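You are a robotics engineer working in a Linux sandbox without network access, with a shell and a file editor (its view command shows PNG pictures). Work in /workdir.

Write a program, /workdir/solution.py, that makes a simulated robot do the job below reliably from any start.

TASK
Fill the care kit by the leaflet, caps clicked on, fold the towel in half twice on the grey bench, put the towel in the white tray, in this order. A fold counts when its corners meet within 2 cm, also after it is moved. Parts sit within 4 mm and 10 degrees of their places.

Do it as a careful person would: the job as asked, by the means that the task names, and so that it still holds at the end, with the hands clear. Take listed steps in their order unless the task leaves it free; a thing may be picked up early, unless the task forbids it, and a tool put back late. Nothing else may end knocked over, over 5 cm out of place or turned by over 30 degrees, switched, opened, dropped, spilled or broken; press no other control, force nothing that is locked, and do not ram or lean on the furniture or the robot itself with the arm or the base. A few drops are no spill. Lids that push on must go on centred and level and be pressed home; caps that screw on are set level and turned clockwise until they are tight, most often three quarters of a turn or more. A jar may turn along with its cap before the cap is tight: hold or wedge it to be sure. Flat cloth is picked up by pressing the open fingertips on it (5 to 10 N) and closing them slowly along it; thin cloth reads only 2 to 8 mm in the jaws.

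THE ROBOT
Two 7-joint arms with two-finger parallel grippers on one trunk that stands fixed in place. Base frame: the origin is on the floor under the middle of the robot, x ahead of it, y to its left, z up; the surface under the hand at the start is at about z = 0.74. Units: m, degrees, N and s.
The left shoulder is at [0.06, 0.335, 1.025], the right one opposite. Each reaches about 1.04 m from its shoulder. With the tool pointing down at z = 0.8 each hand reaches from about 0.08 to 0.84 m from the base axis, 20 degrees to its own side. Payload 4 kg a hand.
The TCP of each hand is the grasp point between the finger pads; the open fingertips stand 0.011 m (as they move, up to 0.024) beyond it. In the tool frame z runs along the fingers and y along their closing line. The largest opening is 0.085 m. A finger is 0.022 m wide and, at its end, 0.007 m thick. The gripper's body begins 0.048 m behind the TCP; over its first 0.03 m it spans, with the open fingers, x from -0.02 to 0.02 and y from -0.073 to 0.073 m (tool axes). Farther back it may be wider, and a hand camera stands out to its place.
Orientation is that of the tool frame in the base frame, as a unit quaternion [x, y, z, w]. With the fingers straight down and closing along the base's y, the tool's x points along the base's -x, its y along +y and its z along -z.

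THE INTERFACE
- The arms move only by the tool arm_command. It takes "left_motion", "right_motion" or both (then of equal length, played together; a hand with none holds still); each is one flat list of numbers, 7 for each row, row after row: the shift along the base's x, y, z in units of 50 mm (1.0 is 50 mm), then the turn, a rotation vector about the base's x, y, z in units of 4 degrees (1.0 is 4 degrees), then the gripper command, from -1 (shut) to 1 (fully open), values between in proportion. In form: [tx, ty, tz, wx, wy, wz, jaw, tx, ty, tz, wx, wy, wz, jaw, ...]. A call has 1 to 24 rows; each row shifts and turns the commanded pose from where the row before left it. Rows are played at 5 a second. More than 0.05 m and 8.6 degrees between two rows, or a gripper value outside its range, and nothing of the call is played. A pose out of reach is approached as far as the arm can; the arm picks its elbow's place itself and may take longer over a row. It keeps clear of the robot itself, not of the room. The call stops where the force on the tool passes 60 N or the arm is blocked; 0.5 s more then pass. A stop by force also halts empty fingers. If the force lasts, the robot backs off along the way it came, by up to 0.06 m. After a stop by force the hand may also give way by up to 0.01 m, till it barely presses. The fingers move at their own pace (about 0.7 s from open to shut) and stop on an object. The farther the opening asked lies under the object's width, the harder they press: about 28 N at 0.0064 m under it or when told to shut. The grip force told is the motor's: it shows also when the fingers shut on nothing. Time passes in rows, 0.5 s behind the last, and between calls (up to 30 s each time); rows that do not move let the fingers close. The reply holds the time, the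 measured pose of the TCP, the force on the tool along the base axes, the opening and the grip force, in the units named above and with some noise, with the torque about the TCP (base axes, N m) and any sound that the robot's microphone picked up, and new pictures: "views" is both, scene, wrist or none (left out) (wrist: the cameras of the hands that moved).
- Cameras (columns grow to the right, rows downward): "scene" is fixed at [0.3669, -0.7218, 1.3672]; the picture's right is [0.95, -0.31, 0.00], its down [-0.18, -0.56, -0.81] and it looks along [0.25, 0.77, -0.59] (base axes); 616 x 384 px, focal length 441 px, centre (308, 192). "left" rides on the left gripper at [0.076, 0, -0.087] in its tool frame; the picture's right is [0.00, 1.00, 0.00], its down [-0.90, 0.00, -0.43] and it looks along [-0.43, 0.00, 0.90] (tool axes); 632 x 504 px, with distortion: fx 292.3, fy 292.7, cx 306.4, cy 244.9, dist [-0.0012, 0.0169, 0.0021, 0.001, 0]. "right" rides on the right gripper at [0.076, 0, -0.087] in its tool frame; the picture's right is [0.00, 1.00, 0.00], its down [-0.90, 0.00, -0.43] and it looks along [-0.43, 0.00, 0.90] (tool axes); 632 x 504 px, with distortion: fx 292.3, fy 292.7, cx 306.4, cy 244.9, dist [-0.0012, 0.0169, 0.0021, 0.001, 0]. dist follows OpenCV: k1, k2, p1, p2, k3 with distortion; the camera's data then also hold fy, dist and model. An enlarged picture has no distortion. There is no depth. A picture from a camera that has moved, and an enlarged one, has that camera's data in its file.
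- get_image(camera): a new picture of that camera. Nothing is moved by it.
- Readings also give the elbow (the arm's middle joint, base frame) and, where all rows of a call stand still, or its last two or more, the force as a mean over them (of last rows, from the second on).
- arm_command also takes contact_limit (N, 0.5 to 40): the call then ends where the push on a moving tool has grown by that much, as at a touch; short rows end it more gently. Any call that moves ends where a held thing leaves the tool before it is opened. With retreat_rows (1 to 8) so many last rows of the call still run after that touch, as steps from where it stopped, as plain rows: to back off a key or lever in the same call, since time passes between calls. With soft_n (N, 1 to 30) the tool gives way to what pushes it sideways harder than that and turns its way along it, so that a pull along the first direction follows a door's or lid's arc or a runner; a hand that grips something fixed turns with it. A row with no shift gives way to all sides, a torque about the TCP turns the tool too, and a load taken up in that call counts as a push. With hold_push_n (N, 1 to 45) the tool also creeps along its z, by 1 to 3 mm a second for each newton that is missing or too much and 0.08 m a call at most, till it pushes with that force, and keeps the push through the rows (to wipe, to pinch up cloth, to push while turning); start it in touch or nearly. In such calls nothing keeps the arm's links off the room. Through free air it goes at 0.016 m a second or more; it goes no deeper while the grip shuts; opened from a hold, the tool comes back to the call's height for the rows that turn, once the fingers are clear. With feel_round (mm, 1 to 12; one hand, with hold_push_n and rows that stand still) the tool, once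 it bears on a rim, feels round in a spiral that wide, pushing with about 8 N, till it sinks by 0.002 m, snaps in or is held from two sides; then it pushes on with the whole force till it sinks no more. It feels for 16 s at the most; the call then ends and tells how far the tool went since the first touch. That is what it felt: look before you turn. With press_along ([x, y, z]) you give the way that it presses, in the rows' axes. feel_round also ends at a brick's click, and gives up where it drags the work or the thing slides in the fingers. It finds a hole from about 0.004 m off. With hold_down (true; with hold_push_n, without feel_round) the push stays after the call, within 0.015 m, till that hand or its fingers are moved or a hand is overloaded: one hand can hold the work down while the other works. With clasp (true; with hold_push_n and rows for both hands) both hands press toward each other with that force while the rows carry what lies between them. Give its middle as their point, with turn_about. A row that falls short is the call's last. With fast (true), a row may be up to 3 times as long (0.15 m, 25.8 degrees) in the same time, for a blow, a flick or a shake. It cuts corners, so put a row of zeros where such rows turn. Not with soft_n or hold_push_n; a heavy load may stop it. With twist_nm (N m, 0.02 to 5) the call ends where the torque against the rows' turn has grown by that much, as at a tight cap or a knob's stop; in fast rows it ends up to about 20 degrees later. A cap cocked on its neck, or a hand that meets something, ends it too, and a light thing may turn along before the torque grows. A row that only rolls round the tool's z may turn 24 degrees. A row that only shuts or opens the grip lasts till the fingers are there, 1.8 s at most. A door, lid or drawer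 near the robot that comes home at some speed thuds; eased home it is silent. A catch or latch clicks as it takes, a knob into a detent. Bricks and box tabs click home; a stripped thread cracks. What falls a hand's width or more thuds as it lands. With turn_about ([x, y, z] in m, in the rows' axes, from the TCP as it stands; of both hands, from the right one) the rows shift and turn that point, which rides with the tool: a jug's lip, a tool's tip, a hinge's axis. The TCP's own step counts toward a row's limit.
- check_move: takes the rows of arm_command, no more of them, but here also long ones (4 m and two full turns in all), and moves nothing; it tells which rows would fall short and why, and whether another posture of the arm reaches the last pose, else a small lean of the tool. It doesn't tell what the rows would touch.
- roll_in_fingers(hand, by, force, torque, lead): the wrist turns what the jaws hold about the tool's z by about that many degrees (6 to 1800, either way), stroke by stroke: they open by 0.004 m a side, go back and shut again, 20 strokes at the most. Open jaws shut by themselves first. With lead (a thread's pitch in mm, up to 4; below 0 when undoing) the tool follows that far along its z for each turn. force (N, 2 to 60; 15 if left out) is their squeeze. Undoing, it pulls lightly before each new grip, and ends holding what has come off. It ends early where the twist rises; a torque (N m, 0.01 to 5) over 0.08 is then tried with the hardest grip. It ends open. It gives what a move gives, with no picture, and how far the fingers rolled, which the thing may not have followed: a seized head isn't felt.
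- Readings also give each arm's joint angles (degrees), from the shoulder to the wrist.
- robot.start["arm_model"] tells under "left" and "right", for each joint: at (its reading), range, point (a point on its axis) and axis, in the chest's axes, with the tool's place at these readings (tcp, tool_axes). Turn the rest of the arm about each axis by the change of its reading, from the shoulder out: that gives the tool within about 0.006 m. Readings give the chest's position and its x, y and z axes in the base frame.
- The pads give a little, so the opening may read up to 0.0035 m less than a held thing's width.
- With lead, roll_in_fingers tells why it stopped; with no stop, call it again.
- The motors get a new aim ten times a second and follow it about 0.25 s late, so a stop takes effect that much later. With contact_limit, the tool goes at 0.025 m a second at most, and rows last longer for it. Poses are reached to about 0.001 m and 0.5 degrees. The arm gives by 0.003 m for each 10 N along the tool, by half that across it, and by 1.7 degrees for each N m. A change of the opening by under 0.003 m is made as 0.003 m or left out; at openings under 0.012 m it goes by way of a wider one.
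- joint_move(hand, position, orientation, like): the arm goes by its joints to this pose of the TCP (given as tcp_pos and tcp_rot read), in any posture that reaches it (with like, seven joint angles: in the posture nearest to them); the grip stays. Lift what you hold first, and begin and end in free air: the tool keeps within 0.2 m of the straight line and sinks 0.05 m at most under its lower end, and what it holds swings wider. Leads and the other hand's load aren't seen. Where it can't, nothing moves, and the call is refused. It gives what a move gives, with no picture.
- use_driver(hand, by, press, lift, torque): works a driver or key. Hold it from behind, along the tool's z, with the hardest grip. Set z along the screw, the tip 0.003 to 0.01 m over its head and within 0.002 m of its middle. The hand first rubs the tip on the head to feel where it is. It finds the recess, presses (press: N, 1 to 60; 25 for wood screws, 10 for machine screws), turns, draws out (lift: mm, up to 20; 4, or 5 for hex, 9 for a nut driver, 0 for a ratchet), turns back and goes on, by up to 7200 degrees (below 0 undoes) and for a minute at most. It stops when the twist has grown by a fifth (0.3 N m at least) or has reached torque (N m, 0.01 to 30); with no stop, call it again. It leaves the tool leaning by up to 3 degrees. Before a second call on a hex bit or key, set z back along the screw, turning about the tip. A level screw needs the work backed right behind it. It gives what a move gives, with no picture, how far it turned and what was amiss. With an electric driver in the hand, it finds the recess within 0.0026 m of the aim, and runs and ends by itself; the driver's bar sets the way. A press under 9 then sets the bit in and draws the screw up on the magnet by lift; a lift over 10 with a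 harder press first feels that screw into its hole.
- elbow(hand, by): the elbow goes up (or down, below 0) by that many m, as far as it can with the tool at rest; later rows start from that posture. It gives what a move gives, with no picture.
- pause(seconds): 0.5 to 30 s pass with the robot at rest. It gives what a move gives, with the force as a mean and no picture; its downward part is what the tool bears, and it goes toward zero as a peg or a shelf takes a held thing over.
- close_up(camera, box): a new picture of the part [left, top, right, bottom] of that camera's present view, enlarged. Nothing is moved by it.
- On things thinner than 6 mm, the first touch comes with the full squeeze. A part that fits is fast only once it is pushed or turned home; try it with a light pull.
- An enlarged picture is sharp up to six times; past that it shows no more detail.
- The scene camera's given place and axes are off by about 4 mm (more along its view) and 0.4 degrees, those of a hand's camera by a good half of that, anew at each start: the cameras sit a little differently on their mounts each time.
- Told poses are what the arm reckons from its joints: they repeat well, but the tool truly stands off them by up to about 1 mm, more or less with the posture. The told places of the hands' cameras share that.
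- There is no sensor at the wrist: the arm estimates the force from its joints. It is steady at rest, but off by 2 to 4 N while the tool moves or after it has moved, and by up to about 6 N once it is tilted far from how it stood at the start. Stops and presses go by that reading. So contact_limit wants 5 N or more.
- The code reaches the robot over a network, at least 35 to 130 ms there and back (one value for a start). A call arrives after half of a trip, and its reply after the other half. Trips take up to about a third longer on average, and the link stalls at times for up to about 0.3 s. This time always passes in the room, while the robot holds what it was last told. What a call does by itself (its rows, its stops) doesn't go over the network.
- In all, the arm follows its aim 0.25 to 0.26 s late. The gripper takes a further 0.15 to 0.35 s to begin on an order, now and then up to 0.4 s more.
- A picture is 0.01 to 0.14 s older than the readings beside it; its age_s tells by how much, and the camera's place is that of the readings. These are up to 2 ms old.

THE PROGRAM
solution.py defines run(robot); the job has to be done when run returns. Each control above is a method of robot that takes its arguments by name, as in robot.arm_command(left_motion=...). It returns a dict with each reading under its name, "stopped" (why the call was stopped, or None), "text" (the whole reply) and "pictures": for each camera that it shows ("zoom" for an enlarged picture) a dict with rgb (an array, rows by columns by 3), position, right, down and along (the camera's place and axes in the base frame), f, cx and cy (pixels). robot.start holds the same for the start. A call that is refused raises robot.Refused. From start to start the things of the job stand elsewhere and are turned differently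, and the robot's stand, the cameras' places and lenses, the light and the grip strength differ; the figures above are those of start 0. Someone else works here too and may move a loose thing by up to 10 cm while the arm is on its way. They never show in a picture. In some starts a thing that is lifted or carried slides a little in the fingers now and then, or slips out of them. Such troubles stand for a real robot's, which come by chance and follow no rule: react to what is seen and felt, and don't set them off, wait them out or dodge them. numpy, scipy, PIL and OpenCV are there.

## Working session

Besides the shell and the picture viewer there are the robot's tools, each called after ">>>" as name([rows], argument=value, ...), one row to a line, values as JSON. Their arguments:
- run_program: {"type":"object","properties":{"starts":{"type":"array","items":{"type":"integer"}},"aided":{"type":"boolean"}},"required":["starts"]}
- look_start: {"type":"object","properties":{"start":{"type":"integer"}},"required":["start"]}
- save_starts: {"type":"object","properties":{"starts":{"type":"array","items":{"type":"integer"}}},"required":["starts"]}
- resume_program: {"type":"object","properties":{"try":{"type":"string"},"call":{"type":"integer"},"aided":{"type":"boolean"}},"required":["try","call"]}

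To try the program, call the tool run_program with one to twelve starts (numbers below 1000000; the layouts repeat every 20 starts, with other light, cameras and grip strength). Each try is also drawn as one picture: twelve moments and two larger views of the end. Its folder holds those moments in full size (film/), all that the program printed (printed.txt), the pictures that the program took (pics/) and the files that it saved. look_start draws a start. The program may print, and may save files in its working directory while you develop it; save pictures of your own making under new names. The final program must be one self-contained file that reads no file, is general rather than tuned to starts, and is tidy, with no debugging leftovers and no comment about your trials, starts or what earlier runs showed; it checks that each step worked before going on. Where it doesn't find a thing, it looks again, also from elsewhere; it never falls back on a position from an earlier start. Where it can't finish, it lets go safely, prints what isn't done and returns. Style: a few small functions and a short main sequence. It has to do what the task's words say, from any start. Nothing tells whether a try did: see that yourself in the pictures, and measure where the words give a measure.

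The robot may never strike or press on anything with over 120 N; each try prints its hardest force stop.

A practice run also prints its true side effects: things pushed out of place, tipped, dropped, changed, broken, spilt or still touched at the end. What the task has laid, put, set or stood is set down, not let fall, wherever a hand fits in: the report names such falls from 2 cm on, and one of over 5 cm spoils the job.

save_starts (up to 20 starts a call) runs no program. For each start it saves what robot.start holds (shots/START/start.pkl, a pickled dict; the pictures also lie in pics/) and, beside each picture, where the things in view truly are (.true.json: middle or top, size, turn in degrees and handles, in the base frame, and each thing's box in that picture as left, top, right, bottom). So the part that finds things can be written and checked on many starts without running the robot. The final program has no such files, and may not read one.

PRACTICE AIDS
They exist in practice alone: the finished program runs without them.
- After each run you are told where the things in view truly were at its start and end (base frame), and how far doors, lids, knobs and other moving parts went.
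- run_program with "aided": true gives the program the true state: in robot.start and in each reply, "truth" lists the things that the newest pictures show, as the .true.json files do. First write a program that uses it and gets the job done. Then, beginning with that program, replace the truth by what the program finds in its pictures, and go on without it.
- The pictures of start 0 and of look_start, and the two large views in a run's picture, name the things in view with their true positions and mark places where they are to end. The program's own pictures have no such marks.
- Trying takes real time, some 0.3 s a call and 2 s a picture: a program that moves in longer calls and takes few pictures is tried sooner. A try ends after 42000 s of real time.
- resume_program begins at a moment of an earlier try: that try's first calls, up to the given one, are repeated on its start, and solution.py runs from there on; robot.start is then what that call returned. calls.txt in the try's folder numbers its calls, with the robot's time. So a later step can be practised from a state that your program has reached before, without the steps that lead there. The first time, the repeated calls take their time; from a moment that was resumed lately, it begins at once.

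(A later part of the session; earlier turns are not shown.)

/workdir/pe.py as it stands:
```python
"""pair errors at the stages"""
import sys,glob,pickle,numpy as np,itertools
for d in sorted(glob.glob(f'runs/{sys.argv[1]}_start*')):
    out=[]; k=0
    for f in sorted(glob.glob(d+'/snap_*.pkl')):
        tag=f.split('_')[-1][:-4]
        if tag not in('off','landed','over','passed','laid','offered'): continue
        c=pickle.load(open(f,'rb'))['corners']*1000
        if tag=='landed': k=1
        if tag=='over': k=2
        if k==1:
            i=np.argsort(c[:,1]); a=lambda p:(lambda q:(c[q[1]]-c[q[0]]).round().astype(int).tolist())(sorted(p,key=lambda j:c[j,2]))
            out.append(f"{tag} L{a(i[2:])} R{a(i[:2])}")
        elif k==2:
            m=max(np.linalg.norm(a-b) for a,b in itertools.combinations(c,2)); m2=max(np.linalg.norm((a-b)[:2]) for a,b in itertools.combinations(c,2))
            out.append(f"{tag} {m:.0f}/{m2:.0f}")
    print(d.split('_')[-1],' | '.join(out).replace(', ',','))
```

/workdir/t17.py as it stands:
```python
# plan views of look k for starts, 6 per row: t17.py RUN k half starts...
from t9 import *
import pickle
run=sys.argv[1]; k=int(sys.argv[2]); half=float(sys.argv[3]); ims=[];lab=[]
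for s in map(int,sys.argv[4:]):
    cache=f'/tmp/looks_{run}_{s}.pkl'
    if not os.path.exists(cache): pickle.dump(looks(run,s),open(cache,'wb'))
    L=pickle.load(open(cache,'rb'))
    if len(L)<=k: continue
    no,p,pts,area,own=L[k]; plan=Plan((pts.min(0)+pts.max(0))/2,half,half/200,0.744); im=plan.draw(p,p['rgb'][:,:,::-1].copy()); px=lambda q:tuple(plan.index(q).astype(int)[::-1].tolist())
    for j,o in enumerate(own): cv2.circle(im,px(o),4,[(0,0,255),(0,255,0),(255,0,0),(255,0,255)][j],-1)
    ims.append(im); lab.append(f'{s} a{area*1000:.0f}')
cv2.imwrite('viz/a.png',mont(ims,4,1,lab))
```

View /workdir/viz/b.png

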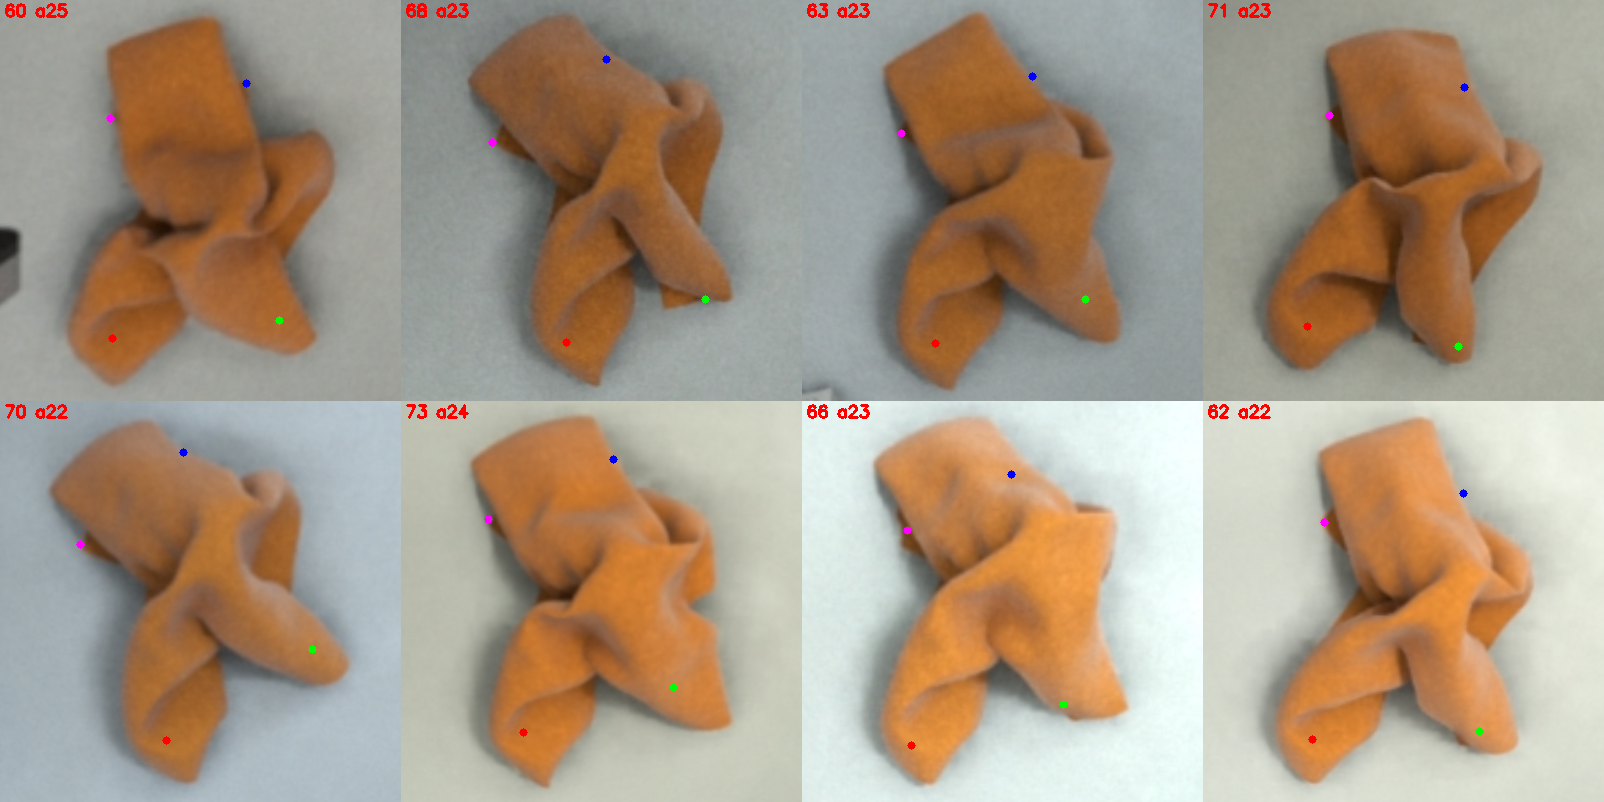

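View /workdir/viz/a.png

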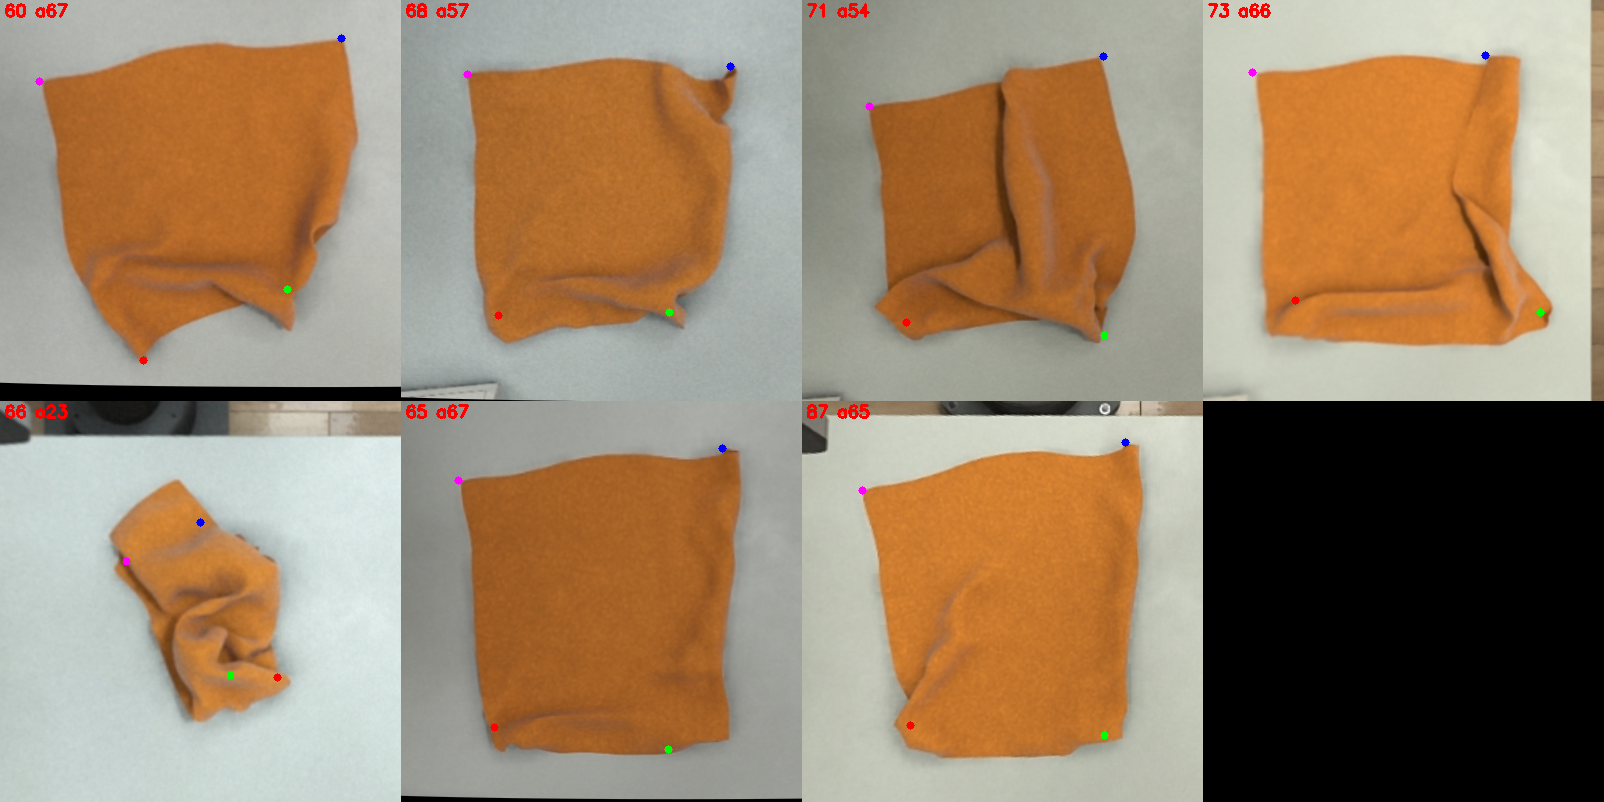

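```bash
cd /workdir
python3 pe.py 045; tail -5 runs/047_start61/log.txt | cut -c1-250; cat src/a_base.py
```

```text
start40 landed L[0,-2,22] R[6,2,20] | off L[-12,-5,3] R[0,-3,1] | over 37/22 | off 19/15 | offered 27/27 | passed 14/10 | laid 14/13 | off 23/18
start41 landed L[4,-3,16] R[3,8,18] | off L[-11,-19,3] R[1,-1,1] | over 40/25 | off 24/16 | offered 26/25 | passed 19/9 | laid 19/16 | off 24/18
start42 landed L[2,0,23] R[4,-2,21] | off L[-10,-7,13] R[-2,9,0] | over 39/26 | off 29/21 | offered 23/21 | passed 276/120 | laid 94/90 | off 102/102
start43 landed L[0,-1,24] R[6,-1,19] | off L[-5,-3,13] R[1,1,2] | over 43/29 | off 24/17 | offered 22/19 | passed 10/2 | laid 9/8 | off 23/18
start45 
start48 
start50 
start53 landed L[-8,2,28] R[-6,-2,1] | off L[-25,1,7] R[6,0,0] | over 43/34 | off 34/32 | offered 58/49 | passed 60/54
start57 landed L[4,-8,31] R[-8,7,0] | off L[-1,3,7] R[-9,7,0] | over 40/28 | off 27/22 | offered 36/33 | passed 23/19 | laid 24/24 | off 28/27
start58 
start67 landed L[1,-7,29] R[3,14,33] | off L[-10,-7,3] R[-3,1,9] | over 49/30 | off 27/23 | offered 30/29 | passed 20/16
start72 
  true tilt 1
  true tilt 0
  true tilt 0
  true tilt 1
FAILED the grease pot is not in its place
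"""Fill the care kit, fold the towel twice and lay it in the tray."""
import cv2
import numpy as np
from scipy import ndimage
from scipy.optimize import least_squares
from scipy.spatial.transform import Rotation

HANDS = ("left", "right")
SIDE = {"left": 1.0, "right": -1.0}
SHOULDER = {"left": np.array([0.06, 0.335, 1.025]), "right": np.array([0.06, -0.335, 1.025])}
WRIST_TO_TCP = 0.31
ARM_FOLDED, ARM_REACH = 0.262, 0.715
UPPER_ARM, FOREARM = 0.42, 0.315
OPEN = 0.085
BENCH_Z = 0.74
CAMERA_IN_TOOL = np.array([0.076, 0.0, -0.087])
CAMERA_PITCH = 25.5
UP = np.array([0.0, 0.0, 1.0])
FINGERS_DOWN = Rotation.from_quat([0.0, 1.0, 0.0, 0.0])
FELL_SHORT = "the arm fell short"


class Failed(Exception):
    """A step of the job cannot be finished."""


# ---------------------------------------------------------------- geometry

def unit(v):
    return np.asarray(v, float) / max(np.linalg.norm(v), 1e-9)


def heading(degrees):
    return np.array([np.cos(np.radians(degrees)), np.sin(np.radians(degrees))])


def bearing(v):
    return float(np.degrees(np.arctan2(v[1], v[0])))


def wrap(degrees):
    return (degrees + 180.0) % 360.0 - 180.0


def across(v):
    return np.array([-v[1], v[0]])


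def from_frame(frame, xy):
    """Base-frame places of points that are given in a frame (x, y, yaw)."""
    xy = np.asarray(xy, float)
    return frame[:2] + xy[..., :1] * heading(frame[2]) + xy[..., 1:2] * heading(frame[2] + 90)


def to_frame(frame, xy):
    return (np.asarray(xy)[..., :2] - frame[:2]) @ np.array([heading(frame[2]), heading(frame[2] + 90)]).T


def at_height(xy, z):
    xy = np.asarray(xy, float)[..., :2]
    return np.concatenate([xy, np.broadcast_to(z, xy.shape[:-1])[..., None]], axis=-1)


# ---------------------------------------------------------------- motion
# A pose is [x, y, z, yaw, lean x, lean y, opening]. The yaw is not wrapped, so that it also
# says which way round the wrist turns; at 180 the camera is on the far side of the hand.
# The lean is the horizontal direction, in degrees, that the fingers point to.

def pose(position, yaw, lean=(0.0, 0.0), opening=OPEN):
    return np.array([*position, yaw, *lean, opening], float)


def changed(p, shift=(0.0, 0.0, 0.0), z=None, opening=None):
    p = p.copy()
    p[:3] += shift
    p[2] = p[2] if z is None else z
    p[6] = p[6] if opening is None else opening
    return p


def rotation(p):
    lean = Rotation.from_rotvec([p[5], -p[4], 0.0], degrees=True)
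    return lean * Rotation.from_euler("z", p[3], degrees=True) * FINGERS_DOWN


def finger_length(opening):
    """How far the fingertips stand beyond the TCP; the linkage pushes them out as it shuts."""
    return np.sqrt(0.0575 ** 2 - (opening / 2 - 0.0055) ** 2) - 0.033


def easy_yaw(hand, xy):
    """The yaw at which the last joint is in the middle of its range."""
    return 180.0 + bearing(np.asarray(xy)[:2] - SHOULDER[hand][:2])


def stretch(hand, p, shifts=0.0):
    """Distance from the shoulder to the wrist, also with the pose shifted."""
    return np.linalg.norm(p[:3] + shifts - WRIST_TO_TCP * rotation(p).apply(UP) - SHOULDER[hand], axis=-1)


def at_ease(hand, p):
    """Whether the arm reaches a pose without standing its upper arm on end."""
    return ARM_FOLDED + 0.01 < stretch(hand, p) < ARM_REACH and stretch(hand, p, -UPPER_ARM * UP) > FOREARM + 0.03


def within_reach(hand, p, outward=None):
    """The pose, with the fingers leant away from the shoulder or toward it as far as the arm needs."""
    p = p.copy()
    outward = unit(p[:2] - SHOULDER[hand][:2]) if outward is None else outward
    for _ in range(45):
        p[4:6] += outward * (int(stretch(hand, p) > ARM_REACH) - int(stretch(hand, p) < ARM_FOLDED))
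    return p


def rows(start, path):
    """The rows of arm_command that lead from a pose through the poses of a path."""
    numbers = []
    for last, p in zip([start, *path], path):
        turn = (rotation(p) * rotation(last).inv()).as_rotvec(degrees=True)
        numbers += [*(p[:3] - last[:3]) / 0.05, *turn / 4, np.clip(2 * p[6] / OPEN - 1, -1, 1)]
    return [float(v) for v in numbers]


class Arms:
    """Keeps the commanded pose of both hands and turns poses into rows."""

    def __init__(self, robot):
        self.robot = robot
        self.reply = robot.start
        self.pose = {}
        self.mount = {hand: np.zeros(6) for hand in HANDS}
        for hand in HANDS:
            yaw = easy_yaw(hand, self.position(hand)) - SIDE[hand] * self.reply[hand + "_joint angles"][6]
            self.pose[hand] = pose(self.position(hand), yaw, opening=min(self.width(hand), OPEN))
            self.sync(hand)

    def position(self, hand):
        return np.array(self.reply[hand + "_tcp_pos"])

    def force(self, hand):
        return np.array(self.reply[hand + "_force"])

    def width(self, hand):
        return self.reply[hand + "_gripper_width"]

    def sync(self, hand):
        """Take the measured pose as the commanded one."""
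        old = self.pose[hand]
        turn = Rotation.from_quat(self.reply[hand + "_tcp_rot"])
        along = turn.apply(UP)
        lean = unit(along[:2]) * np.degrees(np.arccos(min(-along[2], 1.0)))
        rest = rotation(pose(UP, 0.0, lean)).inv() * turn
        yaw = -bearing(rest.apply([1.0, 0.0, 0.0]))
        self.pose[hand] = pose(self.position(hand), old[3] + wrap(yaw - old[3]), lean, old[6])

    def send(self, paths, options):
        """One call with a pose a row for each hand in paths. Returns why it did not get to their end, if so."""
        self.reply = self.robot.arm_command(**{h + "_motion": rows(self.pose[h], path) for h, path in paths.items()}, **options)
        self.pose.update({h: path[-1].copy() for h, path in paths.items()})
        why = self.reply["stopped"] or (FELL_SHORT if any(map(self.astray, paths)) else None)
        for hand in paths if why else ():
            self.sync(hand)
        return why

    def play(self, paths, **options):
        """Play paths of any length; an arm that falls short gets a second try."""
        for first in range(0, len(next(iter(paths.values()))), 24):
            part = {h: path[first:first + 24] for h, path in paths.items()}
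            why = self.send(part, options)
            if why == FELL_SHORT:
                print("   short", {h: ((self.pose[h] - path[-1])[:6] * [1000, 1000, 1000, 1, 1, 1]).round().tolist() for h, path in part.items()})
                again = self.lines([{h: path[-1] for h, path in part.items()}], 0.03, 2)
                why = self.send({h: path[:24] for h, path in again.items()}, options)
            if why:
                return why
        return None

    def astray(self, hand):
        """Whether the hand is off its commanded pose without pressing on something."""
        turn = Rotation.from_quat(self.reply[hand + "_tcp_rot"]) * rotation(self.pose[hand]).inv()
        off = np.linalg.norm(self.position(hand) - self.pose[hand][:3]) > 0.008 or turn.magnitude() > np.radians(6)
        return off and np.linalg.norm(self.force(hand)) < 9

    def lines(self, goals, step, rest):
        """Paths that go straight through the goals, each a dict of poses by hand, then stand for rest rows."""
        paths = {hand: [self.pose[hand]] for hand in goals[0]}
        for goal in goals:
            spans = [np.abs(goal[hand] - path[-1]) for hand, path in paths.items()]
            count = max(max(np.linalg.norm(s[:3]) / step, (s[3] + np.linalg.norm(s[4:6])) / 8.4) for s in spans)
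            for hand, path in paths.items():
                path += list(np.linspace(path[-1], goal[hand], max(int(np.ceil(count - 1e-6)), 1) + 1)[1:])
        return {hand: path[1:] + path[-1:] * rest for hand, path in paths.items()}

    def move(self, *goals, step=0.04, rest=0, **options):
        return self.play(self.lines(goals, step, rest), **options)

    def go(self, hand, *poses, **options):
        return self.move(*[{hand: p} for p in poses], **options)

    def reaches(self, *goals):
        """Whether the hands could go straight through the goals, eight at the most."""
        motions = {}
        for hand in goals[0]:
            nodes = [self.pose[hand]] + [goal[hand] for goal in goals]
            motions[hand + "_motion"] = rows(nodes[0], [p for a, b in zip(nodes, nodes[1:]) for p in np.linspace(a, b, 4)[1:]])
        try:
            self.checked = self.robot.check_move(**motions)["text"]
            return "short" not in self.checked
        except self.robot.Refused:
            return False

    def twisted(self, hand):
        """Whether the arm has wound itself round its shoulder or has turned its wrist over."""
        joints, p = self.reply[hand + "_joint angles"], self.pose[hand]
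        toward = -SIDE[hand] * bearing(p[:3] - WRIST_TO_TCP * rotation(p).apply(UP) - SHOULDER[hand])
        return joints[1] < 0 or abs(joints[0] - toward) > 75 or joints[5] < 0

    def untwist(self, hand, p=None):
        """If the arm is twisted, go by its joints to a pose, or to the present one, in the usual posture."""
        if not self.twisted(hand):
            return
        p = self.pose[hand] if p is None else p
        wrist = p[:3] - WRIST_TO_TCP * rotation(p).apply(UP)
        like = [-SIDE[hand] * bearing(wrist - SHOULDER[hand]) - 15, 25, -25, 100, 10, 60, SIDE[hand] * (easy_yaw(hand, wrist) - p[3])]
        print("untwist", hand, self.reply[hand + "_joint angles"])
        try:
            self.reply = self.robot.joint_move(hand=hand, position=p[:3].tolist(), orientation=rotation(p).as_quat().tolist(),
                                               like=[float(np.clip(j, -170, 170)) for j in like])
        except self.robot.Refused as why:
            print("   now refused", why)
            return
        print("   now", self.reply[hand + "_joint angles"], self.reply["t"])
        self.pose[hand] = changed(p, opening=self.pose[hand][6])
        self.sync(hand)

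    def seen(self, hand):
        """The hand's picture from the end of the last move."""
        picture = self.reply.get("pictures", {}).get(hand) or self.robot.get_image(camera=hand)["pictures"][hand]
        return remounted(picture, self.mount[hand])

    def close_up(self, hand, picture, point, half):
        """An enlarged picture of what lies within half of a point in the hand's present picture."""
        size = np.clip(half * picture["f"] / np.linalg.norm(point - picture["position"]), 40, 200) * np.array([1.25, 1.0])
        middle = np.clip(project(picture, point), size, picture["rgb"].shape[1::-1] - size)
        reply = self.robot.close_up(camera=hand, box=[int(v) for v in (*middle - size, *middle + size)])
        return remounted(reply["pictures"]["zoom"], self.mount[hand])


# ---------------------------------------------------------------- pictures

def project(picture, points):
    """Pixels of points in the base frame."""
    d = np.asarray(points, float) - picture["position"]
    depth = np.maximum(d @ picture["along"], 1e-3)
    x, y = d @ picture["right"] / depth, d @ picture["down"] / depth
    if "dist" in picture:
        k1, k2, p1, p2, k3 = picture["dist"]
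        r2 = np.minimum(x * x + y * y, 4.0)
        gain = 1 + r2 * (k1 + r2 * (k2 + r2 * k3))
        x, y = (x * gain + 2 * p1 * x * y + p2 * (r2 + 2 * x * x),
                y * gain + p1 * (r2 + 2 * y * y) + 2 * p2 * x * y)
    return np.stack([picture["cx"] + picture["f"] * x, picture["cy"] + picture.get("fy", picture["f"]) * y], axis=-1)


def triangulate(pictures, pixels, guess):
    """The point that is seen at a pixel of each picture, and by how much the lines of sight miss it."""
    def misses(point):
        return np.concatenate([(project(p, point) - pixel) / p["f"] * np.linalg.norm(guess - p["position"]) for p, pixel in zip(pictures, pixels)])

    fit = least_squares(misses, guess, method="lm")
    return fit.x, np.abs(fit.fun).max()


def sample(image, pixels, outside=0.0):
    """Values of an image at pixels (rows by columns by 2) that count from the picture's corner."""
    pixels = (pixels - 0.5).astype(np.float32)
    return cv2.remap(image, pixels[..., 0], pixels[..., 1], cv2.INTER_LINEAR,
                     borderMode=cv2.BORDER_CONSTANT, borderValue=[outside] * 4)


class Plan:
    """A square grid on a level plane; the first index runs along x, the second along y."""

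    def __init__(self, centre, half, cell, z):
        self.cell, self.z = cell, z
        self.size = 2 * int(round(half / cell)) + 1
        self.origin = np.asarray(centre, float)[:2] - cell * (self.size // 2)
        self.points = at_height(self.place(np.moveaxis(np.indices((self.size, self.size)), 0, -1)), z)

    def place(self, index):
        return self.origin + self.cell * np.asarray(index)

    def index(self, xy):
        return (np.asarray(xy)[..., :2] - self.origin) / self.cell

    def draw(self, picture, image, outside=0.0):
        return sample(image, project(picture, self.points), outside)


def remounted(picture, mount):
    """The picture with its camera shifted and turned in its own axes."""
    axes = np.array([picture["right"], picture["down"], picture["along"]])
    right, down, along = Rotation.from_rotvec(mount[3:]).as_matrix().T @ axes
    return dict(picture, position=picture["position"] + mount[:3] @ axes, right=right, down=down, along=along)


def in_view(picture, pixels):
    """Which pixels lie in the picture and clear of the fingers."""
    rows, columns = picture["rgb"].shape[:2]
    fingers = (pixels[..., 1] > picture["cy"] + 25) & ("dist" in picture)
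    return (pixels > 2).all(axis=-1) & (pixels < [columns - 2, rows - 2]).all(axis=-1) & ~fingers


def steps_seen(picture, frame, model, reach):
    """Where the steps from dark to light of a model (rows of x, y, z and the way to the light side) are seen:
    model points, pixels and normals in m a pixel. Also how many of the model's points were in view."""
    model = np.array(model)
    points = at_height(from_frame(frame, model), model[:, 2])
    outward = at_height(from_frame(frame * [0, 0, 1], model[:, 3:]), 0.0)
    offsets = np.linspace(-reach, reach, 41)
    lines = project(picture, points[:, None] + offsets[:, None] * outward[:, None])
    rise = np.gradient(sample(cv2.GaussianBlur(picture["rgb"].mean(axis=2), (0, 0), 0.7), lines), offsets, axis=1)
    peak = rise.argmax(axis=1)
    weight = np.maximum(rise - 0.5 * rise.max(axis=1, keepdims=True), 0) * (np.abs(offsets - offsets[peak, None]) < 0.0015)
    found = points + outward * (weight @ offsets / (weight.sum(axis=1) + 1e-9))[:, None]
    pixels = project(picture, found)
    tangent = project(picture, found + 0.001 * np.cross(outward, UP)) - pixels
    scale = np.linalg.norm(found - picture["position"], axis=1) / picture["f"] / (np.linalg.norm(tangent, axis=1) + 1e-9)
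    visible = in_view(picture, lines).all(axis=1)
    seen = visible & (peak > 1) & (peak < 39) & (rise.max(axis=1) > 12 * np.percentile(picture["rgb"][::8, ::8], 80))
    return model[seen, :3], pixels[seen], (tangent[:, ::-1] * [-1, 1] * scale[:, None])[seen], visible.sum()


def fit_edges(model_of, pictures, frame, mount, reach):
    """The frame of a thing with straight edges, the camera's mounting error (refined only from
    several pictures), and the share of the edges in view that agree with them."""
    steps = np.diag([0.001, 0.001, 0.4, 0.001, 0.001, 0.001, 0.003, 0.003, 0.003])[:9 if len(pictures) > 1 else 3]
    state = np.r_[frame, mount]
    for width in (reach, max(reach / 2, 0.003), 0.003, 0.002):
        edges = [steps_seen(remounted(p, state[3:]), state[:3], model_of(state[:3], p["position"]), width) for p in pictures]

        def gaps(trial):
            return 1000 * np.concatenate([
                ((project(remounted(picture, trial[3:]), at_height(from_frame(trial, model), model[:, 2])) - pixels) * normals).sum(axis=1)
                for picture, (model, pixels, normals, _) in zip(pictures, edges)])

        def misfit(change):
            trial, soft = state + change @ steps, 200 * width
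            return np.r_[soft * np.arctan(gaps(trial) / soft), 0.2 * change[:3], 500 * trial[3:6], 400 * trial[6:]]

        state = state + least_squares(misfit, np.zeros(len(steps)), max_nfev=15).x @ steps
    return state[:3], state[3:], np.sum(np.abs(gaps(state)) < 1.5) / (sum(edge[3] for edge in edges) + 15)


def bench_colour(picture):
    """The colour of the commonest plain, nearly grey surface in a picture."""
    rgb = cv2.GaussianBlur(picture["rgb"].astype(np.float32), (0, 0), 2)[::4, ::4].reshape(-1, 3) + 4
    tint = np.log(rgb[:, [0, 2]] / rgb[:, [1]])
    grey = (np.abs(tint).max(axis=1) < 0.28) & (rgb[:, 1] > 0.5 * np.percentile(rgb[:, 1], 90))
    if grey.sum() < 50:
        return np.full(3, 160.0)
    votes, *edges = np.histogram2d(*tint[grey].T, bins=56, range=[[-0.28, 0.28]] * 2)
    peak = np.unravel_index(ndimage.gaussian_filter(votes, 1.0).argmax(), votes.shape)
    mode = np.array([edge[k] + 0.005 for edge, k in zip(edges, peak)])
    return np.median(rgb[grey & (np.abs(tint - mode).max(axis=1) < 0.04)], axis=0)


def balanced(picture, white=None, blur=0.8):
    """The picture's colours relative to the bench's."""
    rgb = cv2.GaussianBlur(picture["rgb"].astype(np.float32), (0, 0), blur) + 4
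    return (rgb / (bench_colour(picture) if white is None else white)).astype(np.float32)


def view_pose(hand, target, distance, yaw, lean=0.0, off_axis=0.0, opening=OPEN):
    """A pose whose camera has the target off_axis degrees above the middle of its picture.
    The fingers lean toward the camera's side by lean degrees."""
    p = pose(UP, yaw, -lean * heading(yaw), opening)
    angle = np.radians(CAMERA_PITCH - off_axis)
    p[:3] = target - rotation(p).apply(CAMERA_IN_TOOL + distance * np.array([-np.sin(angle), 0.0, np.cos(angle)]))
    return p
```

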